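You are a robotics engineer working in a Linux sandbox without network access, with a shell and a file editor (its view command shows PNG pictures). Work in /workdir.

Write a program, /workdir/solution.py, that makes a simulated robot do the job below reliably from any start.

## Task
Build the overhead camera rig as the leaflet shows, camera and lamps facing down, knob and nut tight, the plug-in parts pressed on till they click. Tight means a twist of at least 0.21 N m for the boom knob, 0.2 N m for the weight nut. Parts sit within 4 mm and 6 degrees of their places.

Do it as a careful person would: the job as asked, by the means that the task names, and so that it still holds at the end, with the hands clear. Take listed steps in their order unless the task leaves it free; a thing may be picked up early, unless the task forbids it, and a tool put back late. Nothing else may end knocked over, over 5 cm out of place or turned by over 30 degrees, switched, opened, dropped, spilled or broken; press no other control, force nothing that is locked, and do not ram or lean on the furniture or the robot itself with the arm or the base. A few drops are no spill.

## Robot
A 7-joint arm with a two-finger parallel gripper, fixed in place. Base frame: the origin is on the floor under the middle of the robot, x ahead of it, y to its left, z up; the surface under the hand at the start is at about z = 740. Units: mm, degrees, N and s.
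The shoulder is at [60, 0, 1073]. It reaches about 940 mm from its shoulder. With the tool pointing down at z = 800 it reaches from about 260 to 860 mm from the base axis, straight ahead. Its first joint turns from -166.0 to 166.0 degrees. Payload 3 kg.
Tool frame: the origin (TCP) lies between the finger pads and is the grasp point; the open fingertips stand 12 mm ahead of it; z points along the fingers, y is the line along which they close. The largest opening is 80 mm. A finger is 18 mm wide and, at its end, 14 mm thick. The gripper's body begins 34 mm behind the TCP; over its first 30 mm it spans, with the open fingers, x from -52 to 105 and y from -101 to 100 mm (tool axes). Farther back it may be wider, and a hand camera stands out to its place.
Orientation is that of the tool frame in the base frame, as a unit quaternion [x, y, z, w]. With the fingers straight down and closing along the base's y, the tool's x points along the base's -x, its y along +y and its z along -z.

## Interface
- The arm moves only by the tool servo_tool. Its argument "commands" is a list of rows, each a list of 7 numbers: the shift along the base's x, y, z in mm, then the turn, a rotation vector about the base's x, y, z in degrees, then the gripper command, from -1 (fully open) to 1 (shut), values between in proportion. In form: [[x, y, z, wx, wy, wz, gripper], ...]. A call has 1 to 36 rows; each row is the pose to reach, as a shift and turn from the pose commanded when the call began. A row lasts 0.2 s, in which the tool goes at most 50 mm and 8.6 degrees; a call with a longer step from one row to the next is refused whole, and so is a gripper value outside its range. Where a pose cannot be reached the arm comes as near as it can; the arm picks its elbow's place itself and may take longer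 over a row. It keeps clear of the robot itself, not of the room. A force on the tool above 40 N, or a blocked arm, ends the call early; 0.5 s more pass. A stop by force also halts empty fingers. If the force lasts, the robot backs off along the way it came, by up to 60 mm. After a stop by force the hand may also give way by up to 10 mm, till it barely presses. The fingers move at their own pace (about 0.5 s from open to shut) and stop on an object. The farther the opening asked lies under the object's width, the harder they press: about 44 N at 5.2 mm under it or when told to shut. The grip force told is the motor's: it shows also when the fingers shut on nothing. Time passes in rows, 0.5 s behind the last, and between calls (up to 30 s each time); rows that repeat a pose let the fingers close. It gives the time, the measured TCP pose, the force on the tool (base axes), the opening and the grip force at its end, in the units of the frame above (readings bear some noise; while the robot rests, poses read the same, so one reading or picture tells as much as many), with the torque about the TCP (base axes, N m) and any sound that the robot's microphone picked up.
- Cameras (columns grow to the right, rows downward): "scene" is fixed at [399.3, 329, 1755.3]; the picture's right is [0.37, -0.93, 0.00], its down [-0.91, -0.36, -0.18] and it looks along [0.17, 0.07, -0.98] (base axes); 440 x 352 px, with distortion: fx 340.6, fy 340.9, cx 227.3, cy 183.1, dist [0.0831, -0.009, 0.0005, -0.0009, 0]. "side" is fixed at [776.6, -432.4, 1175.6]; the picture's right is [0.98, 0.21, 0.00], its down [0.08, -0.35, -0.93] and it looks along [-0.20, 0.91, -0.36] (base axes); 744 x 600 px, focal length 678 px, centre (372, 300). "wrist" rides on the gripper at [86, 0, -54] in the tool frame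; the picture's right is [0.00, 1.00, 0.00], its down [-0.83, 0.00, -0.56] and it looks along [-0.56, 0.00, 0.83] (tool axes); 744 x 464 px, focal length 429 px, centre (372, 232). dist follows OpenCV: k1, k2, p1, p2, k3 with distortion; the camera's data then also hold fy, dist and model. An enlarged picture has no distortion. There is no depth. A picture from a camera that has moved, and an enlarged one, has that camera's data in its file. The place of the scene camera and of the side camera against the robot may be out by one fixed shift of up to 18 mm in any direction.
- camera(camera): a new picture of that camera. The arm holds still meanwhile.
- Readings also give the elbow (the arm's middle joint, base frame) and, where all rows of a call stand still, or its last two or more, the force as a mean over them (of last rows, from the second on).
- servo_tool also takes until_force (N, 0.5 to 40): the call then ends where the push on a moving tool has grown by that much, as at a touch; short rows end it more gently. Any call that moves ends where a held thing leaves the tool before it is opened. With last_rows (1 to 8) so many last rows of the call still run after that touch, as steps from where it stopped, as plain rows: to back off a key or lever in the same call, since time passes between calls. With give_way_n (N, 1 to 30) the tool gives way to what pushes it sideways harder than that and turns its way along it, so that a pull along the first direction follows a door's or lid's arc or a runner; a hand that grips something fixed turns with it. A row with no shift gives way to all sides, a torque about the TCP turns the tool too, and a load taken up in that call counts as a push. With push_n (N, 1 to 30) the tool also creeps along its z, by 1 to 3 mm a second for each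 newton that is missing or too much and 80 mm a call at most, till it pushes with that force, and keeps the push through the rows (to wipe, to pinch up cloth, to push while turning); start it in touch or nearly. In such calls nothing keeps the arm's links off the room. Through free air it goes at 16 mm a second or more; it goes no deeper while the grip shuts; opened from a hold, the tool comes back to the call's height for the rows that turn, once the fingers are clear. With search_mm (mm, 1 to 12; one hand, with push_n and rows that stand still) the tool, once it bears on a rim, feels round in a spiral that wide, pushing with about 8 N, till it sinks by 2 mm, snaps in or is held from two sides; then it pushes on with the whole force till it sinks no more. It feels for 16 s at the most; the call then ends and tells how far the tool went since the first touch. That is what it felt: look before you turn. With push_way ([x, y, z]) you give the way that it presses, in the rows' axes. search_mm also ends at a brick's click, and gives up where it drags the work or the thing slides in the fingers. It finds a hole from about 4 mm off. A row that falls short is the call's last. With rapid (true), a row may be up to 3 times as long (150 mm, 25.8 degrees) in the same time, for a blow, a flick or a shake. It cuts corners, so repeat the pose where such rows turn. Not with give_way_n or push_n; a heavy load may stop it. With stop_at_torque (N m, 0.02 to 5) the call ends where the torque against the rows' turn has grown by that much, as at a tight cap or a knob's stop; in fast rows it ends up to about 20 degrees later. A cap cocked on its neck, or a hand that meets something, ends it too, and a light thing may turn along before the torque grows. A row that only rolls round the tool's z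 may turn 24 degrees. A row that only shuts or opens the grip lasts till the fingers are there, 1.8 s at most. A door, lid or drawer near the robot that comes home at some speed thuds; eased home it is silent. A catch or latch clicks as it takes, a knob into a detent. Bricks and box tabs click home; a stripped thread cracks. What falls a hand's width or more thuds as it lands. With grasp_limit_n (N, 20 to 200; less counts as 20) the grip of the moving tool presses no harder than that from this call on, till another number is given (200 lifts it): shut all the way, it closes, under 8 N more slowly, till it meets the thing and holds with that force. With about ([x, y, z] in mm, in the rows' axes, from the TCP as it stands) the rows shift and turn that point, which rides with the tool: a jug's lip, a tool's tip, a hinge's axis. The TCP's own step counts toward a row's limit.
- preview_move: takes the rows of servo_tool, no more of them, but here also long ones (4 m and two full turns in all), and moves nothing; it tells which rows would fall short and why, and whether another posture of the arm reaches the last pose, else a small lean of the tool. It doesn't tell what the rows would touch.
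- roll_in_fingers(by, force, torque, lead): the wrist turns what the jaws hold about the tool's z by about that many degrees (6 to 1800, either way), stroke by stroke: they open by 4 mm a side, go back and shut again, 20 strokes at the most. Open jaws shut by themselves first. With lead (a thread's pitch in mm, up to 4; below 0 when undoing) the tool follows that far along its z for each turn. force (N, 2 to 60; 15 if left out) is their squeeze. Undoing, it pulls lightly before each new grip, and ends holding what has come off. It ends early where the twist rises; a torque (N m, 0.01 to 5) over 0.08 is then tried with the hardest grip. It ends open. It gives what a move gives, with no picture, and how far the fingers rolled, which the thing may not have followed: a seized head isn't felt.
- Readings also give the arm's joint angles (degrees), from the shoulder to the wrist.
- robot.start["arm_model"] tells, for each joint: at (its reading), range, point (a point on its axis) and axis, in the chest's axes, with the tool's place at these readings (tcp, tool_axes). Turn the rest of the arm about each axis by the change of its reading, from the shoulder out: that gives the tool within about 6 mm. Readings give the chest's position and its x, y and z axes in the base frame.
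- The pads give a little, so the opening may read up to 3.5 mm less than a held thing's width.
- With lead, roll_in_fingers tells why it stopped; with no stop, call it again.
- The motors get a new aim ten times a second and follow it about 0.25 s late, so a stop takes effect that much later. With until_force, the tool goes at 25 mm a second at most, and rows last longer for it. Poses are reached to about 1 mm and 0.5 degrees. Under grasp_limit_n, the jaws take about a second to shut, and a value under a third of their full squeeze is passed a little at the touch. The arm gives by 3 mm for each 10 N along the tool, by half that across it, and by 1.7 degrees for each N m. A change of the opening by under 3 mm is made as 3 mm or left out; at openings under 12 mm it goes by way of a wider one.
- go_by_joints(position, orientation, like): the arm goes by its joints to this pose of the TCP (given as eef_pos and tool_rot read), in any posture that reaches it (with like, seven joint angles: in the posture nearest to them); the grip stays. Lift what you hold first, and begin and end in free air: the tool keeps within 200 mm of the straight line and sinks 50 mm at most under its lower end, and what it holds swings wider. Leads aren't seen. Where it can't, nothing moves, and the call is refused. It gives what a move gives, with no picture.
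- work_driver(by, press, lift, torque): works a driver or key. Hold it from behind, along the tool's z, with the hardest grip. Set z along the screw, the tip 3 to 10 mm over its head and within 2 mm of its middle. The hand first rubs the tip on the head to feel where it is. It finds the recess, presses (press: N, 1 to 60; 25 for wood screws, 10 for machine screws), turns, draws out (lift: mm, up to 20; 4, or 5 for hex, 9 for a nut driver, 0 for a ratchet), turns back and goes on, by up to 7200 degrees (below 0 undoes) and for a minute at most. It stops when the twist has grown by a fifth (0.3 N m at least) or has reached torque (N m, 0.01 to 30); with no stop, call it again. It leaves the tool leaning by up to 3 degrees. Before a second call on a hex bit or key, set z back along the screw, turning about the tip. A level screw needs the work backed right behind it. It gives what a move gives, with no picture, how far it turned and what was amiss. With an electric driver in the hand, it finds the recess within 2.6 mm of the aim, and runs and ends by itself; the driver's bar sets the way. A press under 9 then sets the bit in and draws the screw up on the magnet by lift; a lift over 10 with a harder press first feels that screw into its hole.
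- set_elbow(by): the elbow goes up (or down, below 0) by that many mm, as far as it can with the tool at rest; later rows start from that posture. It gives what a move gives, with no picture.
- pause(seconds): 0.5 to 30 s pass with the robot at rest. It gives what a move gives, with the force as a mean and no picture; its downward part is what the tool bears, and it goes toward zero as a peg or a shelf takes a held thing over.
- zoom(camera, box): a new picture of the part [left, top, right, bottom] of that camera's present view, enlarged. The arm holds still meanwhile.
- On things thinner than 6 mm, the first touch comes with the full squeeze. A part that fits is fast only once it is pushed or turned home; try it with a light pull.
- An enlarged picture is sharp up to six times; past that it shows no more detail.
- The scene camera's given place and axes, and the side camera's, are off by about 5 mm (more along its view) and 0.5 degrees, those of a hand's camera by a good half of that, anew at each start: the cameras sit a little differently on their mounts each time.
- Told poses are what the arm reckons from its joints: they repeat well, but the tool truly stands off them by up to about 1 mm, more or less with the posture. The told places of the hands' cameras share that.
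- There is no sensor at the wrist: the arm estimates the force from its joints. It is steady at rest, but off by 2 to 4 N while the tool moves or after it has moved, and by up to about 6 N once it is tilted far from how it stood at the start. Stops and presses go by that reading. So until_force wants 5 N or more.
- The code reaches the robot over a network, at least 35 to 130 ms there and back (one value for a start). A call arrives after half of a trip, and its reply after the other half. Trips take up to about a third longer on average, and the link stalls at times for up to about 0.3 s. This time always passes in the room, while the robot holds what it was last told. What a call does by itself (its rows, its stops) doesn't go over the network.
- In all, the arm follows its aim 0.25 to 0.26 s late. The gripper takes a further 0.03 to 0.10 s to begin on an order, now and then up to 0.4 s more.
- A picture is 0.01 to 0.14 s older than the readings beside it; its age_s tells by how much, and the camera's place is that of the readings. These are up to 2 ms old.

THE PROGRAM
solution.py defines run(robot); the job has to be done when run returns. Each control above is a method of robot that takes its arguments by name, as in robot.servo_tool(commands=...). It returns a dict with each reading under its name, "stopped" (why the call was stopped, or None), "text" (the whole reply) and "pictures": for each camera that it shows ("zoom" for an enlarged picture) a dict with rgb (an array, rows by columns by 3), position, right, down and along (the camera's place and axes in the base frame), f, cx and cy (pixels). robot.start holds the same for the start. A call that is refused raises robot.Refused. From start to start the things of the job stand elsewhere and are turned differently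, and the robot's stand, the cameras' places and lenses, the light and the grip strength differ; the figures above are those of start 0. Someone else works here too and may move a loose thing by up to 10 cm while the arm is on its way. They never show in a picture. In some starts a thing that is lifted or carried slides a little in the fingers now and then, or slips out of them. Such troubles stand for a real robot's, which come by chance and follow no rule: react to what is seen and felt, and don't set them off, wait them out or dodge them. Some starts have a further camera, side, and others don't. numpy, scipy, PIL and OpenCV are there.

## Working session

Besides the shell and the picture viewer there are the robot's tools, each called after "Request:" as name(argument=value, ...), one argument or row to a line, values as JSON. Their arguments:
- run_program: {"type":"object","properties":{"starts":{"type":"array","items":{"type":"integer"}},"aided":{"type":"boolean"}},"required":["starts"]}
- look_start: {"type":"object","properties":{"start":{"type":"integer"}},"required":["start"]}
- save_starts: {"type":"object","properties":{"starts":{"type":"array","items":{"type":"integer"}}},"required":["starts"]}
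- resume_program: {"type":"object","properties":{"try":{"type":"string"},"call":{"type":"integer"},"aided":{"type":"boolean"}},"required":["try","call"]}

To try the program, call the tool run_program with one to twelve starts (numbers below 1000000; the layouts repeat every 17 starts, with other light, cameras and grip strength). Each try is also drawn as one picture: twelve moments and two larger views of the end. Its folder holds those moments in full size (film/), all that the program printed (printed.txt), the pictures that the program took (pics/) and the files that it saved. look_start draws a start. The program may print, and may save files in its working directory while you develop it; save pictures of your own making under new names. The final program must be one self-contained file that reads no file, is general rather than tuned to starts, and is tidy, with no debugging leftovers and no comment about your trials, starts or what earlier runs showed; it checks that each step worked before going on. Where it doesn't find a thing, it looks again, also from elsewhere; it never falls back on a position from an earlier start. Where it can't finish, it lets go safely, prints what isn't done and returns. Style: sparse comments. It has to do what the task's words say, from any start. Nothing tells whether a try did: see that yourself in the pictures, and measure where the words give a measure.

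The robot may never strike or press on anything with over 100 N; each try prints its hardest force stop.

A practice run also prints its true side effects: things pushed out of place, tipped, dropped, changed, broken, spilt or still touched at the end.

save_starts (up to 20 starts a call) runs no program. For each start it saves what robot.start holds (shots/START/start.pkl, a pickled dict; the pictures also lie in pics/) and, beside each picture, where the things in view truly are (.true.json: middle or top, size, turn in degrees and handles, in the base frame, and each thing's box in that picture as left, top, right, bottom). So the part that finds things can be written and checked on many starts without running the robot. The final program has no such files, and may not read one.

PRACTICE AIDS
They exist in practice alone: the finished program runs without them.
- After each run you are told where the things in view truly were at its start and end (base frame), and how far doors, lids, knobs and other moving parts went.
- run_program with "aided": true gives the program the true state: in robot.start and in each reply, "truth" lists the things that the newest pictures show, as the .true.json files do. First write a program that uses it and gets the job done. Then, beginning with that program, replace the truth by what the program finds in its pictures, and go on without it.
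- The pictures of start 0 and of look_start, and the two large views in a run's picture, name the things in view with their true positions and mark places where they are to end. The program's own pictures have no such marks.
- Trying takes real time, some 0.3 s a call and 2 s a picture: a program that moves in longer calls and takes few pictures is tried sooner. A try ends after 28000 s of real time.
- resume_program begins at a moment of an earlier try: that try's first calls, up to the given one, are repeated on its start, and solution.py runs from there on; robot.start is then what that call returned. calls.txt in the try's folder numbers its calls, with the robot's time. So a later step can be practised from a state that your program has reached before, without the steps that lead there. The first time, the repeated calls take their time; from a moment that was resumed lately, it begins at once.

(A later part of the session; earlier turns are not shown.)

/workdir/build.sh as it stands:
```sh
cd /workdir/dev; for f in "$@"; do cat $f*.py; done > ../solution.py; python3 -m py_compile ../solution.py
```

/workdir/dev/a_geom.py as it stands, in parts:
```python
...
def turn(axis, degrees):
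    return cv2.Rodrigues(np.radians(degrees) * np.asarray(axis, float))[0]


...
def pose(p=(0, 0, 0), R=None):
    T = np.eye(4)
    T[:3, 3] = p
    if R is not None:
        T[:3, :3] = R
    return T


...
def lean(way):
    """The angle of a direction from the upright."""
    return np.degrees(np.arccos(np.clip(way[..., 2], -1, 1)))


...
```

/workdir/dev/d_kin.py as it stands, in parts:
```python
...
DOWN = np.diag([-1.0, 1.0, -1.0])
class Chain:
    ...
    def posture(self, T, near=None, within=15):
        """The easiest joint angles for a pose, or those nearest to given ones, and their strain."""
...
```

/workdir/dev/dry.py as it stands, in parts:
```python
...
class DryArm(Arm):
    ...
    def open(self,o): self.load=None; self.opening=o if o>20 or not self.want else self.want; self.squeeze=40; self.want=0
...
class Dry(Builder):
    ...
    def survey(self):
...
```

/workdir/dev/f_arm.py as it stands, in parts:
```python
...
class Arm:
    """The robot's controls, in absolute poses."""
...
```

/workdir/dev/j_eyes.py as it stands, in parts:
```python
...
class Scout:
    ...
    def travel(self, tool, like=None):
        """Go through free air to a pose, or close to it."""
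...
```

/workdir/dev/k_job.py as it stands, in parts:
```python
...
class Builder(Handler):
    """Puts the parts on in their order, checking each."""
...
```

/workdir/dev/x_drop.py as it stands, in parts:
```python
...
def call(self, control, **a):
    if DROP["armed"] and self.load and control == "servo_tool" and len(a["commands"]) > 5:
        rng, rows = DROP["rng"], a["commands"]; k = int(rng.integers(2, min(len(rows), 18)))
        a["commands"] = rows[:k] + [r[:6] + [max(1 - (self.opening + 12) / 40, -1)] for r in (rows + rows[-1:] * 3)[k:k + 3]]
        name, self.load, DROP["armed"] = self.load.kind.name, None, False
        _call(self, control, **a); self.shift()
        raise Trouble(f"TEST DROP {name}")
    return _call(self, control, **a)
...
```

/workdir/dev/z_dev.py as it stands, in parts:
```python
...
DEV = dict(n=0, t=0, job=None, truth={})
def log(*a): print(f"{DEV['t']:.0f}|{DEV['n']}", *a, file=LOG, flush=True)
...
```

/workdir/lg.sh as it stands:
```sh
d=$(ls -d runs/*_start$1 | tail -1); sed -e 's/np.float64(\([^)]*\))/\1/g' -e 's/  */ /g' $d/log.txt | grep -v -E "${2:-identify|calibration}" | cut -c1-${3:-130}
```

Request:
run_program(
  starts=[110,119,120,121,123,125,126,127,128,129,131,132],
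)

```text
start 110: the program ran to its end; ended at 2268 s after 1208 calls; force stops 0; side effects: none; picture: runs/027_start110/film.png
truly, at the start (base frame, mm): rig base middle [292.0, -610.0, 761.0], turned -135.0 degrees; boom arm middle [297.0, -801.0, 768.0], turned -134.0 degrees; counterweight middle [415.0, -490.0, 745.0], turned -156.0 degrees; counterweight middle [503.0, -648.0, 745.0], turned -9.0 degrees; counterweight middle [250.0, -417.0, 745.0], turned -41.0 degrees; small camera middle [90.0, -652.0, 761.0], turned 148.0 degrees; puck lamp middle [531.0, -424.0, 755.0], turned 161.0 degrees; puck lamp middle [524.0, -556.0, 755.0], turned 19.0 degrees; thick pole middle [473.0, -703.0, 753.0], turned -152.0 degrees; thin pole middle [593.0, -469.0, 796.0], turned -105.0 degrees; boom knob middle [149.0, -715.0, 749.0], turned -127.0 degrees; weight nut middle [632.0, -576.0, 748.0], turned -29.0 degrees; camera battery middle [92.0, -780.0, 749.0], turned -145.0 degrees; plug-in microphone middle [219.0, -686.0, 750.0], turned -28.0 degrees; foam windshield middle [-9.0, -753.0, 755.0], turned 117.0 degrees
truly, at the end (base frame, mm): rig base middle [291.0, -610.0, 761.0], turned -136.0 degrees; boom arm middle [320.0, -641.0, 953.0], turned -48.0 degrees; counterweight middle [245.0, -558.0, 944.0], turned 66.0 degrees; counterweight middle [245.0, -558.0, 964.0], turned -20.0 degrees; counterweight middle [245.0, -558.0, 954.0], turned 87.0 degrees; small camera middle [382.0, -709.0, 938.0], turned 132.0 degrees; puck lamp middle [337.0, -751.0, 938.0], turned -82.0 degrees; puck lamp middle [427.0, -669.0, 938.0], turned 155.0 degrees; thick pole middle [291.0, -610.0, 813.0], turned 43.0 degrees; thin pole middle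 [291.0, -610.0, 902.0], turned -138.0 degrees; boom knob middle [291.0, -610.0, 954.0], turned 104.0 degrees; weight nut middle [244.0, -558.0, 978.0], turned -74.0 degrees; camera battery middle [382.0, -709.0, 965.0], turned -47.0 degrees; plug-in microphone middle [333.0, -656.0, 963.0], turned -41.0 degrees; foam windshield middle [333.0, -656.0, 984.0], turned 38.0 degrees
The rig is built.

start 119: the program ran to its end; ended at 1999 s after 1025 calls; force stops 0; side effects: none; picture: runs/027_start119/film.png
truly, at the start (base frame, mm): rig base middle [610.0, 363.0, 761.0], turned -45.0 degrees; boom arm middle [815.0, 332.0, 768.0], turned -47.0 degrees; counterweight middle [401.0, 604.0, 745.0], turned -43.0 degrees; counterweight middle [596.0, 619.0, 745.0], turned -94.0 degrees; counterweight middle [702.0, 201.0, 745.0], turned -93.0 degrees; small camera middle [683.0, 458.0, 761.0], turned 56.0 degrees; puck lamp middle [410.0, 464.0, 755.0], turned -26.0 degrees; puck lamp middle [442.0, 530.0, 755.0], turned -100.0 degrees; thick pole middle [555.0, 556.0, 753.0], turned 142.0 degrees; thin pole middle [516.0, 488.0, 796.0], turned -12.0 degrees; boom knob middle [803.0, 169.0, 749.0], turned 68.0 degrees; weight nut middle [399.0, 327.0, 748.0], turned -81.0 degrees; camera battery middle [493.0, 228.0, 749.0], turned -137.0 degrees; plug-in microphone middle [474.0, 290.0, 750.0], turned -137.0 degrees; foam windshield middle [612.0, 190.0, 755.0], turned -76.0 degrees
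truly, at the end (base frame, mm): rig base middle [610.0, 362.0, 761.0], turned -45.0 degrees; boom arm middle [640.0, 392.0, 953.0], turned 45.0 degrees; counterweight middle [561.0, 312.0, 964.0], turned -103.0 degrees; counterweight middle [560.0, 313.0, 954.0], turned -173.0 degrees; counterweight middle [561.0, 312.0, 944.0], turned 131.0 degrees; small camera middle [706.0, 458.0, 938.0], turned 45.0 degrees; puck lamp middle [661.0, 501.0, 938.0], turned 91.0 degrees; puck lamp middle [749.0, 414.0, 938.0], turned 20.0 degrees; thick pole middle [610.0, 362.0, 813.0], turned -135.0 degrees; thin pole middle [610.0, 362.0, 902.0], turned -45.0 degrees; boom knob middle [610.0, 362.0, 954.0], turned -79.0 degrees; weight nut middle [560.0, 313.0, 978.0], turned -81.0 degrees; camera battery middle [706.0, 458.0, 965.0], turned 45.0 degrees; plug-in microphone middle [654.0, 406.0, 963.0], turned -40.0 degrees; foam windshield middle [654.0, 406.0, 984.0], turned 2.0 degrees
The rig is built.

start 120: the program ran to its end; ended at 2142 s after 1124 calls; force stops 0; side effects: none; picture: runs/027_start120/film.png
truly, at the start (base frame, mm): rig base middle [646.0, 520.0, 761.0], turned 152.0 degrees; boom arm middle [822.0, 324.0, 768.0], turned -44.0 degrees; counterweight middle [432.0, 587.0, 745.0], turned -31.0 degrees; counterweight middle [448.0, 473.0, 745.0], turned -50.0 degrees; counterweight middle [374.0, 450.0, 745.0], turned -141.0 degrees; small camera middle [502.0, 247.0, 761.0], turned -83.0 degrees; puck lamp middle [382.0, 543.0, 755.0], turned -32.0 degrees; puck lamp middle [582.0, 647.0, 755.0], turned 13.0 degrees; thick pole middle [348.0, 351.0, 753.0], turned -34.0 degrees; thin pole middle [499.0, 565.0,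 796.0], turned -51.0 degrees; boom knob middle [762.0, 174.0, 749.0], turned 107.0 degrees; weight nut middle [687.0, 184.0, 748.0], turned -127.0 degrees; camera battery middle [535.0, 333.0, 749.0], turned 133.0 degrees; plug-in microphone middle [659.0, 63.0, 750.0], turned -88.0 degrees; foam windshield middle [797.0, 131.0, 755.0], turned -125.0 degrees
truly, at the end (base frame, mm): rig base middle [653.0, 298.0, 761.0], turned -46.0 degrees; boom arm middle [624.0, 328.0, 953.0], turned 133.0 degrees; counterweight middle [701.0, 246.0, 964.0], turned -57.0 degrees; counterweight middle [700.0, 246.0, 944.0], turned -33.0 degrees; counterweight middle [701.0, 246.0, 954.0], turned -38.0 degrees; small camera middle [561.0, 395.0, 938.0], turned -46.0 degrees; puck lamp middle [605.0, 438.0, 938.0], turned -138.0 degrees; puck lamp middle [515.0, 352.0, 938.0], turned 10.0 degrees; thick pole middle [653.0, 298.0, 813.0], turned -46.0 degrees; thin pole middle [653.0, 298.0, 902.0], turned -46.0 degrees; boom knob middle [653.0, 298.0, 954.0], turned -166.0 degrees; weight nut middle [701.0, 247.0, 978.0], turned 122.0 degrees; camera battery middle [561.0, 395.0, 965.0], turned 134.0 degrees; plug-in microphone middle [610.0, 343.0, 963.0], turned -10.0 degrees; foam windshield middle [610.0, 343.0, 984.0], turned 7.0 degrees
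The rig is built.

start 121: the program ran to its end; ended at 1794 s after 932 calls; force stops 0; side effects: none; picture: runs/027_start121/film.png
truly, at the start (base frame, mm): rig base middle [638.0, -125.0, 761.0], turned -90.0 degrees; boom arm middle [758.0, -252.0, 768.0], turned -90.0 degrees; counterweight middle [622.0, -336.0, 745.0], turned 76.0 degrees; counterweight middle [702.0, -3.0, 745.0], turned 15.0 degrees; counterweight middle [783.0, 28.0, 745.0], turned -11.0 degrees; small camera middle [410.0, -385.0, 761.0], turned -18.0 degrees; puck lamp middle [605.0, -12.0, 755.0], turned 35.0 degrees; puck lamp middle [537.0, 163.0, 755.0], turned 64.0 degrees; thick pole middle [532.0, -73.0, 753.0], turned 83.0 degrees; thin pole middle [868.0, 105.0, 796.0], turned -92.0 degrees; boom knob middle [677.0, 109.0, 749.0], turned -116.0 degrees; weight nut middle [545.0, 57.0, 748.0], turned 34.0 degrees; camera battery middle [804.0, -82.0, 749.0], turned 123.0 degrees; plug-in microphone middle [561.0, -271.0, 750.0], turned 14.0 degrees; foam windshield middle [514.0, -409.0, 755.0], turned 153.0 degrees; corn cob round middle [596.0, -577.0, 759.0], turned -90.0 degrees
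truly, at the end (base frame, mm): rig base middle [637.0, -125.0, 761.0], turned -91.0 degrees; boom arm middle [596.0, -125.0, 953.0], turned 180.0 degrees; counterweight middle [708.0, -126.0, 964.0], turned 106.0 degrees; counterweight middle [707.0, -126.0, 944.0], turned -61.0 degrees; counterweight middle [707.0, -126.0, 954.0], turned 93.0 degrees; small camera middle [503.0, -125.0, 938.0], turned 0.0 degrees; puck lamp middle [502.0, -187.0, 938.0], turned 50.0 degrees; puck lamp middle [503.0, -62.0, 938.0], turned -71.0 degrees; thick pole middle [637.0, -125.0, 813.0], turned -91.0 degrees; thin pole middle [637.0, -125.0, 902.0], turned 0.0 degrees; boom knob middle [637.0, -125.0, 954.0], turned 75.0 degrees; weight nut middle [707.0, -126.0, 978.0], turned -98.0 degrees; camera battery middle [503.0, -125.0, 965.0], turned 0.0 degrees; plug-in microphone middle [576.0, -125.0, 963.0], turned -37.0 degrees; foam windshield middle [575.0, -125.0, 984.0], turned -12.0 degrees
The rig is built.

start 123: the program ran to its end; ended at 1878 s after 902 calls; force stops 0; side effects: rig lamp on the floor; picture: runs/027_start123/film.png
truly, at the start (base frame, mm): rig base middle [626.0, -127.0, 761.0], turned -91.0 degrees; boom arm middle [766.0, -260.0, 768.0], turned -91.0 degrees; counterweight middle [462.0, -72.0, 745.0], turned 123.0 degrees; counterweight middle [454.0, 23.0, 745.0], turned -17.0 degrees; counterweight middle [610.0, 7.0, 745.0], turned -135.0 degrees; small camera middle [670.0, -476.0, 761.0], turned 96.0 degrees; puck lamp middle [536.0, 62.0, 755.0], turned -100.0 degrees; puck lamp middle [699.0, 125.0, 755.0], turned -5.0 degrees; thick pole middle [414.0, 126.0, 753.0], turned -44.0 degrees; thin pole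 middle [619.0, 130.0, 796.0], turned -63.0 degrees; boom knob middle [493.0, -142.0, 749.0], turned 93.0 degrees; weight nut middle [777.0, -49.0, 748.0], turned -4.0 degrees; camera battery middle [589.0, -246.0, 749.0], turned 80.0 degrees; plug-in microphone middle [559.0, -392.0, 750.0], turned 135.0 degrees; foam windshield middle [834.0, -425.0, 755.0], turned -26.0 degrees; corn cob round middle [596.0, -577.0, 759.0], turned -90.0 degrees
truly, at the end (base frame, mm): rig base middle [628.0, -125.0, 761.0], turned -93.0 degrees; boom arm middle [587.0, -122.0, 953.0], turned 177.0 degrees; counterweight middle [698.0, -128.0, 954.0], turned 43.0 degrees; counterweight middle [698.0, -128.0, 964.0], turned 96.0 degrees; counterweight middle [699.0, -128.0, 944.0], turned -109.0 degrees; small camera middle [493.0, -117.0, 939.0], turned 177.0 degrees; puck lamp middle [490.0, -180.0, 938.0], turned -43.0 degrees; puck lamp middle [-637.0, 180.0, 15.0], turned -35.0 degrees; thick pole middle [628.0, -125.0, 813.0], turned -3.0 degrees; thin pole middle [628.0, -125.0, 902.0], turned -3.0 degrees; boom knob middle [628.0, -125.0, 954.0], turned 29.0 degrees; weight nut middle [699.0, -128.0, 978.0], turned 147.0 degrees; camera battery middle [493.0, -117.0, 965.0], turned 177.0 degrees; plug-in microphone middle [556.0, -393.0, 750.0], turned -135.0 degrees; foam windshield middle [372.0, -519.0, 755.0], turned 154.0 degrees
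Stopped: the hand can't get at the lamp.
Not done: lamp, microphone, windshield

start 125: the program ran to its end; ended at 1745 s after 905 calls; force stops 0; side effects: none; picture: runs/027_start125/film.png
truly, at the start (base frame, mm): rig base middle [638.0, -175.0, 761.0], turned -90.0 degrees; boom arm middle [776.0, -327.0, 768.0], turned -89.0 degrees; counterweight middle [762.0, 12.0, 745.0], turned -77.0 degrees; counterweight middle [464.0, 142.0, 745.0], turned -161.0 degrees; counterweight middle [687.0, 67.0, 745.0], turned -158.0 degrees; small camera middle [656.0, -13.0, 761.0], turned -43.0 degrees; puck lamp middle [470.0, -17.0, 755.0], turned -12.0 degrees; puck lamp middle [582.0, 42.0, 755.0], turned 4.0 degrees; thick pole middle [400.0, -126.0, 753.0], turned -4.0 degrees; thin pole middle [745.0, 102.0, 796.0], turned -78.0 degrees; boom knob middle [634.0, -463.0, 749.0], turned 46.0 degrees; weight nut middle [539.0, -120.0, 748.0], turned 143.0 degrees; camera battery middle [454.0, -258.0, 749.0], turned -169.0 degrees; plug-in microphone middle [537.0, -392.0, 750.0], turned 128.0 degrees; foam windshield middle [649.0, -553.0, 755.0], turned 5.0 degrees
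truly, at the end (base frame, mm): rig base middle [638.0, -175.0, 761.0], turned -90.0 degrees; boom arm middle [680.0, -175.0, 953.0], turned -1.0 degrees; counterweight middle [568.0, -175.0, 944.0], turned -15.0 degrees; counterweight middle [568.0, -174.0, 964.0], turned -57.0 degrees; counterweight middle [568.0, -174.0, 954.0], turned -114.0 degrees; small camera middle [773.0, -176.0, 938.0], turned 0.0 degrees; puck lamp middle [772.0, -239.0, 938.0], turned -42.0 degrees; puck lamp middle [773.0, -115.0, 938.0], turned 94.0 degrees; thick pole middle [638.0, -175.0, 813.0], turned -90.0 degrees; thin pole middle [638.0, -175.0, 902.0], turned 0.0 degrees; boom knob middle [638.0, -175.0, 954.0], turned 107.0 degrees; weight nut middle [568.0, -174.0, 978.0], turned 114.0 degrees; camera battery middle [773.0, -176.0, 965.0], turned -180.0 degrees; plug-in microphone middle [700.0, -176.0, 963.0], turned -90.0 degrees; foam windshield middle [700.0, -176.0, 984.0], turned -55.0 degrees
The rig is built.

start 126: the program ran to its end; ended at 865 s after 411 calls; force stops 1, the hardest at 43 N; side effects: none; picture: runs/027_start126/film.png
truly, at the start (base frame, mm): rig base middle [588.0, 286.0, 761.0], turned 51.0 degrees; boom arm middle [810.0, 354.0, 768.0], turned -47.0 degrees; counterweight middle [418.0, 192.0, 745.0], turned 39.0 degrees; counterweight middle [483.0, 384.0, 745.0], turned 114.0 degrees; counterweight middle [671.0, 472.0, 745.0], turned 4.0 degrees; small camera middle [845.0, 37.0, 761.0], turned -11.0 degrees; puck lamp middle [417.0, 558.0, 755.0], turned -48.0 degrees; puck lamp middle [394.0, 490.0, 755.0], turned -163.0 degrees; thick pole middle [583.0, 539.0, 753.0], turned -164.0 degrees; thin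 pole middle [474.0, 587.0, 796.0], turned -76.0 degrees; boom knob middle [926.0, 167.0, 749.0], turned 86.0 degrees; weight nut middle [324.0, 358.0, 748.0], turned -71.0 degrees; camera battery middle [800.0, 162.0, 749.0], turned -172.0 degrees; plug-in microphone middle [607.0, 111.0, 750.0], turned -90.0 degrees; foam windshield middle [647.0, 194.0, 755.0], turned -68.0 degrees
truly, at the end (base frame, mm): rig base middle [588.0, 286.0, 761.0], turned 51.0 degrees; boom arm middle [561.0, 254.0, 953.0], turned -129.0 degrees; counterweight middle [418.0, 192.0, 745.0], turned 39.0 degrees; counterweight middle [632.0, 340.0, 944.0], turned 180.0 degrees; counterweight middle [671.0, 472.0, 745.0], turned 4.0 degrees; small camera middle [802.0, -27.0, 761.0], turned -22.0 degrees; puck lamp middle [417.0, 558.0, 755.0], turned -48.0 degrees; puck lamp middle [394.0, 490.0, 755.0], turned -163.0 degrees; thick pole middle [588.0, 286.0, 813.0], turned -39.0 degrees; thin pole middle [588.0, 286.0, 902.0], turned 51.0 degrees; boom knob middle [588.0, 286.0, 954.0], turned -46.0 degrees; weight nut middle [324.0, 358.0, 748.0], turned -71.0 degrees; camera battery middle [800.0, 162.0, 749.0], turned -172.0 degrees; plug-in microphone middle [607.0, 111.0, 750.0], turned -90.0 degrees; foam windshield middle [647.0, 194.0, 755.0], turned -68.0 degrees
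Stopped: go_by_joints was refused: it found no way there; nothing moved.
Not done: counterweight, counterweight, weight nut, camera, battery, lamp, lamp, microphone, windshield

start 127: the program ran to its end; ended at 2233 s after 1148 calls; force stops 0; side effects: none; picture: runs/027_start127/film.png
truly, at the start (base frame, mm): rig base middle [292.0, -610.0, 761.0], turned -135.0 degrees; boom arm middle [297.0, -801.0, 768.0], turned -134.0 degrees; counterweight middle [415.0, -490.0, 745.0], turned -156.0 degrees; counterweight middle [503.0, -648.0, 745.0], turned -9.0 degrees; counterweight middle [250.0, -417.0, 745.0], turned -41.0 degrees; small camera middle [90.0, -652.0, 761.0], turned 148.0 degrees; puck lamp middle [531.0, -424.0, 755.0], turned 161.0 degrees; puck lamp middle [524.0, -556.0, 755.0], turned 19.0 degrees; thick pole middle [473.0, -703.0, 753.0], turned -152.0 degrees; thin pole middle [593.0, -469.0, 796.0], turned -105.0 degrees; boom knob middle [149.0, -715.0, 749.0], turned -127.0 degrees; weight nut middle [632.0, -576.0, 748.0], turned -29.0 degrees; camera battery middle [92.0, -780.0, 749.0], turned -145.0 degrees; plug-in microphone middle [219.0, -686.0, 750.0], turned -28.0 degrees; foam windshield middle [-9.0, -753.0, 755.0], turned 117.0 degrees
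truly, at the end (base frame, mm): rig base middle [291.0, -610.0, 761.0], turned -135.0 degrees; boom arm middle [322.0, -639.0, 953.0], turned -44.0 degrees; counterweight middle [242.0, -561.0, 944.0], turned -132.0 degrees; counterweight middle [241.0, -561.0, 964.0], turned 102.0 degrees; counterweight middle [241.0, -561.0, 954.0], turned -75.0 degrees; small camera middle [388.0, -704.0, 938.0], turned 136.0 degrees; puck lamp middle [345.0, -748.0, 938.0], turned -111.0 degrees; puck lamp middle [431.0, -659.0, 938.0], turned -55.0 degrees; thick pole middle [291.0, -610.0, 813.0], turned -44.0 degrees; thin pole middle [292.0, -610.0, 902.0], turned 46.0 degrees; boom knob middle [292.0, -610.0, 954.0], turned 158.0 degrees; weight nut middle [241.0, -561.0, 978.0], turned -38.0 degrees; camera battery middle [388.0, -704.0, 965.0], turned -44.0 degrees; plug-in microphone middle [336.0, -653.0, 963.0], turned 99.0 degrees; foam windshield middle [336.0, -653.0, 984.0], turned -17.0 degrees
The rig is built.

start 128: the program ran to its end; ended at 1884 s after 977 calls; force stops 0; side effects: none; picture: runs/027_start128/film.png
truly, at the start (base frame, mm): rig base middle [861.0, -19.0, 761.0], turned 91.0 degrees; boom arm middle [848.0, -234.0, 768.0], turned -86.0 degrees; counterweight middle [649.0, 11.0, 745.0], turned -132.0 degrees; counterweight middle [672.0, -106.0, 745.0], turned -178.0 degrees; counterweight middle [541.0, 93.0, 745.0], turned -21.0 degrees; small camera middle [626.0, -204.0, 761.0], turned -98.0 degrees; puck lamp middle [655.0, 144.0, 755.0], turned 130.0 degrees; puck lamp middle [521.0, -187.0, 755.0], turned 13.0 degrees; thick pole middle [747.0, 133.0, 753.0], turned -93.0 degrees; thin pole middle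 [810.0, 82.0, 796.0], turned -100.0 degrees; boom knob middle [626.0, -442.0, 749.0], turned -34.0 degrees; weight nut middle [871.0, 147.0, 748.0], turned -90.0 degrees; camera battery middle [558.0, -320.0, 749.0], turned -78.0 degrees; plug-in microphone middle [738.0, -508.0, 750.0], turned 92.0 degrees; foam windshield middle [683.0, -305.0, 755.0], turned 43.0 degrees
truly, at the end (base frame, mm): rig base middle [459.0, -515.0, 761.0], turned -166.0 degrees; boom arm middle [419.0, -525.0, 953.0], turned -166.0 degrees; counterweight middle [527.0, -498.0, 954.0], turned 144.0 degrees; counterweight middle [527.0, -498.0, 944.0], turned 124.0 degrees; counterweight middle [528.0, -499.0, 964.0], turned 37.0 degrees; small camera middle [329.0, -547.0, 938.0], turned 13.0 degrees; puck lamp middle [314.0, -487.0, 938.0], turned 114.0 degrees; puck lamp middle [343.0, -606.0, 938.0], turned -3.0 degrees; thick pole middle [459.0, -515.0, 813.0], turned -166.0 degrees; thin pole middle [459.0, -515.0, 902.0], turned -166.0 degrees; boom knob middle [459.0, -515.0, 954.0], turned -32.0 degrees; weight nut middle [527.0, -499.0, 978.0], turned 110.0 degrees; camera battery middle [329.0, -547.0, 965.0], turned -167.0 degrees; plug-in microphone middle [399.0, -530.0, 963.0], turned -86.0 degrees; foam windshield middle [399.0, -530.0, 984.0], turned 130.0 degrees
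The rig is built.

start 129: the program ran to its end; ended at 2117 s after 1072 calls; force stops 0; side effects: none; picture: runs/027_start129/film.png
truly, at the start (base frame, mm): rig base middle [648.0, -225.0, 761.0], turned -93.0 degrees; boom arm middle [612.0, -396.0, 768.0], turned 178.0 degrees; counterweight middle [635.0, 36.0, 745.0], turned 35.0 degrees; counterweight middle [618.0, -48.0, 745.0], turned 162.0 degrees; counterweight middle [829.0, -366.0, 745.0], turned 8.0 degrees; small camera middle [533.0, -101.0, 761.0], turned -4.0 degrees; puck lamp middle [778.0, 65.0, 755.0], turned 2.0 degrees; puck lamp middle [790.0, -139.0, 755.0], turned -42.0 degrees; thick pole middle [719.0, -61.0, 753.0], turned 171.0 degrees; thin pole middle [833.0, -19.0, 796.0], turned -67.0 degrees; boom knob middle [700.0, -568.0, 749.0], turned 141.0 degrees; weight nut middle [540.0, -5.0, 748.0], turned 138.0 degrees; camera battery middle [517.0, -165.0, 749.0], turned 37.0 degrees; plug-in microphone middle [775.0, -442.0, 750.0], turned 46.0 degrees; foam windshield middle [567.0, -522.0, 755.0], turned -4.0 degrees
truly, at the end (base frame, mm): rig base middle [648.0, -224.0, 761.0], turned -94.0 degrees; boom arm middle [645.0, -265.0, 953.0], turned -94.0 degrees; counterweight middle [654.0, -154.0, 954.0], turned 31.0 degrees; counterweight middle [654.0, -154.0, 944.0], turned 163.0 degrees; counterweight middle [653.0, -154.0, 964.0], turned -57.0 degrees; small camera middle [639.0, -359.0, 938.0], turned 86.0 degrees; puck lamp middle [576.0, -353.0, 938.0], turned 58.0 degrees; puck lamp middle [700.0, -363.0, 938.0], turned 36.0 degrees; thick pole middle [648.0, -224.0, 813.0], turned -4.0 degrees; thin pole middle [648.0, -224.0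, 902.0], turned -4.0 degrees; boom knob middle [648.0, -224.0, 954.0], turned 33.0 degrees; weight nut middle [654.0, -154.0, 978.0], turned -79.0 degrees; camera battery middle [639.0, -359.0, 965.0], turned -93.0 degrees; plug-in microphone middle [644.0, -285.0, 963.0], turned -166.0 degrees; foam windshield middle [644.0, -285.0, 984.0], turned 136.0 degrees
The rig is built.

start 131: the program ran to its end; ended at 120 s after 72 calls; force stops 0; side effects: none; picture: runs/027_start131/film.png
truly, at the start (base frame, mm): rig base middle [545.0, 402.0, 761.0], turned -42.0 degrees; boom arm middle [717.0, 449.0, 768.0], turned -48.0 degrees; counterweight middle [397.0, 354.0, 745.0], turned 98.0 degrees; counterweight middle [485.0, 235.0, 745.0], turned 22.0 degrees; counterweight middle [589.0, 249.0, 745.0], turned 17.0 degrees; small camera middle [726.0, 123.0, 761.0], turned 164.0 degrees; puck lamp middle [377.0, 611.0, 755.0], turned -160.0 degrees; puck lamp middle [433.0, 792.0, 755.0], turned -70.0 degrees; thick pole middle [522.0, 666.0, 753.0], turned 46.0 degrees; thin pole middle [369.0, 693.0, 796.0], turned -35.0 degrees; boom knob middle [614.0, 603.0, 749.0], turned 98.0 degrees; weight nut middle [650.0, 279.0, 748.0], turned -79.0 degrees; camera battery middle [498.0, 548.0, 749.0], turned 134.0 degrees; plug-in microphone middle [396.0, 194.0, 750.0], turned 13.0 degrees; foam windshield middle [629.0, 202.0, 755.0], turned 176.0 degrees
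truly, at the end (base frame, mm): rig base middle [545.0, 402.0, 761.0], turned -42.0 degrees; boom arm middle [717.0, 449.0, 768.0], turned -48.0 degrees; counterweight middle [397.0, 354.0, 745.0], turned 98.0 degrees; counterweight middle [485.0, 235.0, 745.0], turned 22.0 degrees; counterweight middle [589.0, 249.0, 745.0], turned 17.0 degrees; small camera middle [726.0, 123.0, 761.0], turned 164.0 degrees; puck lamp middle [377.0, 611.0, 755.0], turned -160.0 degrees; puck lamp middle [433.0, 792.0, 755.0], turned -70.0 degrees; thick pole middle [522.0, 666.0, 753.0], turned 46.0 degrees; thin pole middle [369.0, 693.0, 796.0], turned -35.0 degrees; boom knob middle [614.0, 603.0, 749.0], turned 98.0 degrees; weight nut middle [650.0, 279.0, 748.0], turned -79.0 degrees; camera battery middle [498.0, 548.0, 749.0], turned 134.0 degrees; plug-in microphone middle [396.0, 194.0, 750.0], turned 13.0 degrees; foam windshield middle [629.0, 202.0, 755.0], turned 176.0 degrees
Stopped: go_by_joints was refused: it found no way there; nothing moved.
Not done: base, thick pole, thin pole, boom, boom knob, counterweight, counterweight, counterweight, weight nut, camera, battery, lamp, lamp, microphone, windshield

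start 132: the program ran to its end; ended at 578 s after 318 calls; force stops 0; side effects: none; picture: runs/027_start132/film.png
truly, at the start (base frame, mm): rig base middle [638.0, -225.0, 761.0], turned -90.0 degrees; boom arm middle [758.0, -352.0, 768.0], turned -90.0 degrees; counterweight middle [757.0, -169.0, 745.0], turned -93.0 degrees; counterweight middle [819.0, 18.0, 745.0], turned -26.0 degrees; counterweight middle [451.0, 68.0, 745.0], turned -114.0 degrees; small camera middle [465.0, -254.0, 761.0], turned 164.0 degrees; puck lamp middle [690.0, -87.0, 755.0], turned -112.0 degrees; puck lamp middle [433.0, -174.0, 755.0], turned -28.0 degrees; thick pole middle [675.0, 41.0, 753.0], turned 135.0 degrees; thin pole middle [756.0, 44.0, 796.0], turned -92.0 degrees; boom knob middle [561.0, -356.0, 749.0], turned 12.0 degrees; weight nut middle [594.0, -94.0, 748.0], turned 121.0 degrees; camera battery middle [544.0, -93.0, 749.0], turned 101.0 degrees; plug-in microphone middle [703.0, -593.0, 750.0], turned 135.0 degrees; foam windshield middle [491.0, -179.0, 755.0], turned 172.0 degrees
truly, at the end (base frame, mm): rig base middle [638.0, -225.0, 761.0], turned -90.0 degrees; boom arm middle [758.0, -351.0, 768.0], turned -90.0 degrees; counterweight middle [434.0, -396.0, 745.0], turned 117.0 degrees; counterweight middle [819.0, 18.0, 745.0], turned -26.0 degrees; counterweight middle [451.0, 68.0, 745.0], turned -114.0 degrees; small camera middle [465.0, -254.0, 761.0], turned 164.0 degrees; puck lamp middle [690.0, -87.0, 755.0], turned -112.0 degrees; puck lamp middle [433.0, -174.0, 755.0], turned -28.0 degrees; thick pole middle [638.0, -225.0, 813.0], turned -90.0 degrees; thin pole middle [795.0, -267.0, 759.0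], turned 78.0 degrees; boom knob middle [561.0, -356.0, 749.0], turned 12.0 degrees; weight nut middle [594.0, -94.0, 748.0], turned 121.0 degrees; camera battery middle [544.0, -93.0, 749.0], turned 101.0 degrees; plug-in microphone middle [703.0, -593.0, 750.0], turned 135.0 degrees; foam windshield middle [491.0, -179.0, 755.0], turned 172.0 degrees
Stopped: the thin pole is not to be seen.
Not done: thin pole, boom, boom knob, counterweight, counterweight, counterweight, weight nut, camera, battery, lamp, lamp, microphone, windshield
```

```bash
cd /workdir && sh lg.sh 131 | tail -8; tail -12 runs/027_start131/calls.txt | cut -c1-220; echo; sh lg.sh 126 | grep -n -E "TROUBLE|travel|reply|aside|shove" | cut -c1-150 | tail -22
```

```text
120|21 END cpu 20
60 97.0 s camera
61 102.8 s servo_tool
62 104.4 s go_by_joints
63 106.4 s servo_tool
64 108.1 s go_by_joints
65 111.5 s servo_tool
66 112.7 s servo_tool
67 115.2 s servo_tool
68 116.3 s go_by_joints
69 118.5 s servo_tool
70 119.8 s go_by_joints
71 119.9 s camera

3:59|9 shove boom [-32.5 -31.2 0. ] 35 [843.2 358. 760. ]
5:144|11 travel off [1.8 0.3] [35.5 42.6 -3.7 70.9 -2.5 65.2 74.1] [35.4 42.3 -3.5 71.6 -2.7 64.8 74.5]
7:154|14 aside boom [608.8 -37.2 741.1] 1 [1.5, 1.5]
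15:221|19 aside boom knob [685.1 41.8 741.1] 1 [8.3, 4.8]
22:267|23 TROUBLE the boom knob does not get down on the table [692. 45. 768.] 31.1 40.5
36:343|32 reply None snap
54:418|42 reply None snap
84:709|62 reply the twist at the wrist rose to the torque asked for None
103:786|75 TROUBLE go_by_joints was refused: it found no way there; nothing moved [358. 194. 970.] 48.2 0.0
105:789|75 TROUBLE go_by_joints was refused: it found no way there; nothing moved [358. 194. 970.] 48.2 0.0
107:792|75 TROUBLE go_by_joints was refused: it found no way there; nothing moved [359. 193. 970.] 48.2 0.1
109:800|75 TROUBLE go_by_joints was refused: it found no way there; nothing moved [392. 169. 883.] 48.2 0.1
111:808|75 TROUBLE go_by_joints was refused: it found no way there; nothing moved [358. 194. 970.] 48.2 0.0
113:832|75 TROUBLE the arm was stopped: stopped in row 11: the force on the tool passed its limit at 43 N (the readings are from after
115:851|75 TROUBLE go_by_joints was refused: it found no way there; nothing moved [386. 176. 883.] 48.2 0.1
117:857|75 TROUBLE go_by_joints was refused: it found no way there; nothing moved [386. 175. 882.] 48.2 0.1
119:860|75 TROUBLE go_by_joints was refused: it found no way there; nothing moved [387. 176. 883.] 48.2 0.1
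121:861|75 TROUBLE go_by_joints was refused: it found no way there; nothing moved [387. 176. 883.] 48.2 0.0
```

```bash
cd /workdir && sh lg.sh 132 'calibration|track|gauge|examine' | tail -22; sh lg.sh 123 'calibration|track|gauge|examine' | tail -12
```

```text
346|45 fetch thin pole [(0.0, 0), (0.0, 0)] [ 0. 0. 83.2]
370|47 grip thin pole 23 22.3 42.5 [-1.2 0.2 -0.7]
375|49 reply None thud
377|49 TROUBLE TEST DROP thin pole [ 687. -261. 961.] 0.0 30.2
388|52 identify thin pole [0.39, 0.39, 0.3, 0.21, 0.15]
404|55 study thin pole 0.26 [0.2 1. 0. ] -1.0 [ 865.2 -139.5 753.6]
430|60 identify thin pole [0.25, 0.23, 0.23, 0.23, 0.21]
445|63 identify thin pole [0.28, 0.23, 0.23, 0.23, 0.23]
461|66 identify thin pole [0.29, 0.29, 0.25, 0.22, 0.22]
471|69 aim 0.8 [0.1 0.1 0.1] [ 0. -0.1 0.3]
471|69 judge thin pole 0.27 0.26 [-0.8 1. 0.9] 2.0 False
486|72 aim 0.77 [ 0. -0. 0.] [-0. -0.1 0.1]
486|72 judge thin pole 0.2 0.17 [1. 1.1 2.4] 4.1 False
499|75 identify thin pole [0.31, 0.3, 0.29, 0.27, 0.25]
520|80 identify thin pole [0.25, 0.24, 0.23, 0.23, 0.22]
534|83 identify thin pole [0.32, 0.24, 0.22, 0.21, 0.19]
549|86 identify thin pole [0.24, 0.23, 0.22, 0.21, 0.2]
558|89 aim 0.77 [0.2 0.1 0.1] [ 0. -0.1 0.3]
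558|89 judge thin pole 0.26 0.26 [-0.9 1. 0.6] 1.9 False
572|92 aim 0.75 [0.1 0. 0. ] [-0.1 -0.1 0.2]
572|92 judge thin pole 0.19 0.17 [1. 0.8 1.8] 4.1 False
578|93 END cpu 159
1775|192 aim 0.5 [-0.2 0.2 -1.1] [-0.4 0.1 0.2]
1775|192 judge lamp 0.78 0.93 [-0.8 -0.8 1.9] 0.6 True
1775|192 fetch lamp [(0.0, 0), (1.4, 0)] [ 0. 0. 28.3]
1801|194 grip lamp 40 38.5 32.9 [ 1.8 -0.7 -1.1]
1806|196 reply None thud
1807|196 TROUBLE TEST DROP lamp [631. 38. 908.] 0.0 24.3
1809|196 reply None thud
1828|199 identify lamp [0.54, 0.41, 0.36, 0.33, 0.27]
1837|200 TROUBLE the hand can't get at the lamp [862. 71. 977.] 51.8 0.1
1837|200 TROUBLE the hand can't get at the lamp [862. 71. 977.] 51.8 0.1
1837|200 TROUBLE the hand can't get at the lamp [862. 71. 977.] 51.8 0.1
1878|201 END cpu 284
```

```bash
cd /workdir && sh lg.sh 131 zzz | head; cat runs/027_start131/calls.txt | awk '{printf "%s ", substr($4,1,5)}'; echo; python3 - <<'E'
import pickle,numpy as np
np.set_printoptions(precision=0,suppress=True,linewidth=200)
for n in range(1,22):
    p=pickle.load(open(f'/workdir/runs/027_start131/v{n:03d}.pkl','rb')); print(n,p['q'],p['tool'][:3,3])
for n in range(73,77):
    p=pickle.load(open(f'/workdir/runs/027_start126/v{n:03d}.pkl','rb')); print(n,p['q'],p['tool'][:3,3])
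E
sed -n 100,114p runs/027_start126/log.txt | cut -c1-250; grep -c go_by runs/02[57]_start*/calls.txt | tr '\n' ' ' | sed 's/runs.//g;s/.calls.txt//g'
```

```text
23|5 identify base [0.45, 0.2, 0.12]
42|9 calibration 10 [-2.4 -0. 4.1 0.1 -0. 0.2 1.5 -0. -1. ] 0.41930594087273526
42|9 calibration 10 [-0.3 0.1 0.7 0. 0. 0. 0.1 0.1 -1. ] 0.3557856371234234
42|9 identify boom [0.68, 0.21, 0.21]
42|9 identify thick pole [0.61, 0.21, 0.18]
42|9 identify camera [0.58, 0.21, 0.17]
42|9 identify boom knob [0.78]
42|9 identify battery [0.71]
42|9 identify windshield [0.81]
42|9 identify counterweight [0.81, 0.8, 0.8, 0.37, 0.34]
servo servo servo go_by servo go_by camer servo go_by camer servo camer servo camer servo go_by camer servo camer servo go_by camer servo servo camer servo go_by camer servo servo servo go_by camer servo go_by camer servo camer servo camer servo go_by camer servo servo go_by camer servo camer servo go_by camer servo servo go_by camer servo camer servo camer servo go_by servo go_by servo servo servo go_by servo go_by camer 
1 [ 20. -21.   2. 127.   1.  86.  -1.] [ 430.  152. 1149.]
2 [ 55. -21.   3. 127.   1.  86.  -1.] [ 269.  341. 1150.]
3 [ 55. -10.   5. 120.   1.  66.  -1.] [ 318.  452. 1150.]
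4 [ 44. -10.  -4. 120.  -1.  65.   1.] [ 457.  336. 1150.]
5 [ 20. -10.   0. 120.  -0.  66.   0.] [ 547.  180. 1150.]
6 [ 30.  27.  10. 108.   7.  49.  70.] [530. 412. 903.]
7 [40. 53. -0. 60.  1. 97. -0.] [568. 423. 899.]
8 [ 40.   5.  -0. 137.   0.  30.  -0.] [465. 339. 935.]
9 [ 42.  26.  -2. 108. -11.  49. -67.] [549. 387. 902.]
10 [ 20. -21.   2. 127.   0.  86.  -1.] [ 430.  153. 1150.]
11 [ 54. -21.   4. 127.   1.  86.  -1.] [ 270.  341. 1150.]
12 [ 54. -10.   6. 120.   1.  66.  -1.] [ 318.  453. 1150.]
13 [ 43. -10.  -2. 120.  -1.  66.   1.] [ 456.  336. 1150.]
14 [ 17. -10.   3. 120.   1.  65.  -1.] [ 547.  181. 1151.]
15 [ -4. -11.   2. 119.   0.  72.  -0.] [ 560.  -16. 1150.]
16 [ -3. -19.   2. 124.   0.  95.  -0.] [ 440.    1. 1150.]
17 [ 36. -15.   4. 121.   1. 102.  -1.] [ 343.  240. 1149.]
18 [ 76. -19.   4. 124.   1.  94.  -1.] [ 122.  376. 1150.]
19 [ 75. -11.   6. 119.   1.  72.  -1.] [ 127.  497. 1151.]
20 [ 57.  23. -12.  74.   4.  99.  -2.] [ 472.  463. 1150.]
21 [ 20. -21.   2. 127.   0.  86.  -1.] [ 430.  152. 1150.]
73 [25. 23.  7. 97. -3. 60. 13.] [ 629.  341. 1013.]
74 [25. 29.  7. 86. -4. 65. 12.] [ 662.  353. 1021.]
75 [21. 27.  6. 88. -3. 64.  8.] [ 679.  306. 1022.]
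669|62 roll None [ 0.4 -0.4 17.5]  900.0
709|62   reply the twist at the wrist rose to the torque asked for None
709|62 roll the twist at the wrist rose to the torque asked for [ 0.5 -0.8 16.3]  312.0
716|65 track 0.74 [0.4 0.6]
716|65 aim 0.86 [0.6 0.3 0. ] [ 0.  -0.   0.5]
716|65 judge boom knob 0.87 0.86 [-0.5  0.2 -0.1] 0.1 True
716|65 fetch counterweight [(np.float64(1.9), 0), (np.float64(1.3), 0)] [ 0.   0.  13.5]
726|66 examine counterweight 0.72 0.96 [0.4 0. ]
732|67 examine counterweight 0.74 0.97 [0.3 0. ]
740|67 grip counterweight 40 39.2 41.2 [ 0.4 -1.6  0. ]
740|68 gauge 0.79 0.85 [-0.6  1.3  0.1] [-0.   0.2  0. ]
750|71 gauge 0.82 0.88 [-0.3  0.1  0.2] [ 0.  -0.1  0. ]
750|71 track 0.84 [0.1 0.1]
750|71 aim 0.73 [-0.2 -0.2  0.4] [ 0.1 -0.2 -0.1]
753|72 gauge 0.81 0.87 [-0.1  0.   0. ] [ 0. -0.  0.]
025_start103:48 025_start105:40 025_start106:73 025_start107:35 025_start109:29 025_start110:6 025_start111:65 025_start112:30 025_start114:40 025_start115:44 025_start117:54 025_start118:46 027_start110:85 027_start119:76 027_start120:71 027_start121:77 027_start123:74 027_start125:64 027_start126:28 027_start127:88 027_start128:56 027_start129:75 027_start131:16 027_start132:38 Traceback (most recent call last):
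  File "<stdin>", line 6, in <module>
FileNotFoundError: [Errno 2] No such file or directory: '/workdir/runs/027_start126/v076.pkl'
```

```bash
cd /workdir && sh lg.sh 131 zzz | tail -n +11; sed -n 115,122p runs/027_start126/log.txt | cut -c1-420; grep -n "" runs/027_start126/calls.txt | sed -n '372,400p' | cut -d: -f2 | awk '{printf "%s/%s ", $2, substr($4,1,5)}'; ls runs/027_start126/film
```

```text
42|9 identify lamp [0.64, 0.64, 0.2, 0.19]
42|9 identify weight nut [0.75]
42|9 identify microphone [0.26, 0.25, 0.21]
42|9 identify thin pole [0.69, 0.38, 0.26]
70|14 identify microphone [0.28, 0.28, 0.27, 0.25, 0.22]
83|17 identify microphone [0.24, 0.24, 0.24, 0.23, 0.22]
97|20 identify microphone [0.78, 0.24, 0.24, 0.23, 0.22]
120|21 END cpu 20
769|72 press 8 [2.3 0.5 8.6] [-0.5  0.6 -0.4] 
777|75 track 0.69 [0.5 0.1]
777|75 aim 0.7 [ 0.1 -0.1 -0.2] [ 0.1  0.  -0.3]
777|75 judge counterweight 0.8 0.92 [-0.6  0.2  0.7] 1.0 True
777|75 fetch counterweight [(np.float64(3.7), 15), (np.float64(1.0), 15)] [-1.5  0.  16.3]
786|75 TROUBLE go_by_joints was refused: it found no way there; nothing moved [358. 194. 970.] 48.2 0.0
786|75 fetch counterweight [(np.float64(3.7), 15), (np.float64(1.0), 15)] [-1.5  0.  16.3]
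789|75 TROUBLE go_by_joints was refused: it found no way there; nothing moved [358. 194. 970.] 48.2 0.0
792.1/servo 795.2/servo 797.0/servo 798.2/go_by 800.4/servo 804.1/servo 805.8/go_by 808.2/servo 811.8/servo 813.5/go_by 820.7/servo 821.9/go_by 827.7/servo 829.4/go_by 832.0/servo 835.1/servo 838.7/servo 840.5/go_by 843.9/servo 845.1/go_by 847.5/servo 848.6/go_by 851.0/servo 853.8/servo 855.2/go_by 857.4/servo 859.6/servo 861.3/servo 862.9/servo 00_0s.png
01_27s.png
02_58s.png
03_110s.png
04_143s.png
05_209s.png
06_260s.png
07_323s.png
08_400s.png
09_495s.png
10_709s.png
11_865s.png
```

```bash
cd /workdir && cat > dev/x_rep.py <<'E'


_repose = Arm.repose
def repose(self, q):
    before = self.q.copy()
    try:
        _repose(self, q); log("repose", before.round(), q.round(), self.q.round(), self.tool[:3, 3].round())
    except Trouble as t:
        log("REFUSED", self.q.round(), q.round(), self.tool[:3, 3].round(), lean(-self.tool[:3, 2]))
        for name, f in [("again", lambda: _repose(self, q)), ("half", lambda: _repose(self, (q + self.q) / 2)), ("same", lambda: _repose(self, self.q)),
                        ("exact", lambda: _repose(self, self.chain.posture(self.tool, q, 3)[0])), ("elbow", lambda: self.call("set_elbow", by=30)), ("again", lambda: _repose(self, q))]:
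            try: f(); log("  ok", name, self.q.round())
            except Trouble as t: log("  no", name, t)
        DEV["refused"] = DEV.get("refused", 0) + 1
Arm.repose = repose
def work(self):
    self.survey()
    for far, z in ((355, 970), (372, 883), (400, 830), (330, 900)):
        for yaw in (0, 70, -70, 150):
            for tilt in (0, 15, -15):
                R = turn(Z, 33)
                tool = pose(np.r_[self.chain.shoulder[:2], z + 40] + far * R[:, 0], R @ turn(Y, tilt) @ turn(Z, yaw) @ DOWN)
                if self.chain.posture(tool)[1] < 11 and DEV.get("refused", 0) < 8:
                    with contextlib.suppress(Trouble): self.travel(tool)
Builder.work = work
E
sh build.sh a_ b_ c_ d_k e_ f_ g_ h_ i_ j_ k_ z_ x_rep
```

```text
(no output)
```

Request:
run_program(
  starts=[131],
)

```text
start 131: the program ran to its end; ended at 406 s after 228 calls; force stops 0; side effects: none; picture: runs/028_start131/film.png
truly, at the start (base frame, mm): rig base middle [545.0, 402.0, 761.0], turned -42.0 degrees; boom arm middle [717.0, 449.0, 768.0], turned -48.0 degrees; counterweight middle [397.0, 354.0, 745.0], turned 98.0 degrees; counterweight middle [485.0, 235.0, 745.0], turned 22.0 degrees; counterweight middle [589.0, 249.0, 745.0], turned 17.0 degrees; small camera middle [726.0, 123.0, 761.0], turned 164.0 degrees; puck lamp middle [377.0, 611.0, 755.0], turned -160.0 degrees; puck lamp middle [433.0, 792.0, 755.0], turned -70.0 degrees; thick pole middle [522.0, 666.0, 753.0], turned 46.0 degrees; thin pole middle [369.0, 693.0, 796.0], turned -35.0 degrees; boom knob middle [614.0, 603.0, 749.0], turned 98.0 degrees; weight nut middle [650.0, 279.0, 748.0], turned -79.0 degrees; camera battery middle [498.0, 548.0, 749.0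], turned 134.0 degrees; plug-in microphone middle [396.0, 194.0, 750.0], turned 13.0 degrees; foam windshield middle [629.0, 202.0, 755.0], turned 176.0 degrees
truly, at the end (base frame, mm): rig base middle [545.0, 402.0, 761.0], turned -42.0 degrees; boom arm middle [717.0, 449.0, 768.0], turned -48.0 degrees; counterweight middle [397.0, 354.0, 745.0], turned 98.0 degrees; counterweight middle [485.0, 235.0, 745.0], turned 22.0 degrees; counterweight middle [589.0, 249.0, 745.0], turned 17.0 degrees; small camera middle [726.0, 123.0, 761.0], turned 164.0 degrees; puck lamp middle [377.0, 611.0, 755.0], turned -160.0 degrees; puck lamp middle [433.0, 792.0, 755.0], turned -70.0 degrees; thick pole middle [522.0, 666.0, 753.0], turned 46.0 degrees; thin pole middle [369.0, 693.0, 796.0], turned -35.0 degrees; boom knob middle [614.0, 603.0, 749.0], turned 98.0 degrees; weight nut middle [650.0, 279.0, 748.0], turned -79.0 degrees; camera battery middle [498.0, 548.0, 749.0], turned 134.0 degrees; plug-in microphone middle [396.0, 194.0, 750.0], turned 13.0 degrees; foam windshield middle [629.0, 202.0, 755.0], turned 176.0 degrees
Not done: base, thick pole, thin pole, boom, boom knob, counterweight, counterweight, counterweight, weight nut, camera, battery, lamp, lamp, microphone, windshield
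```

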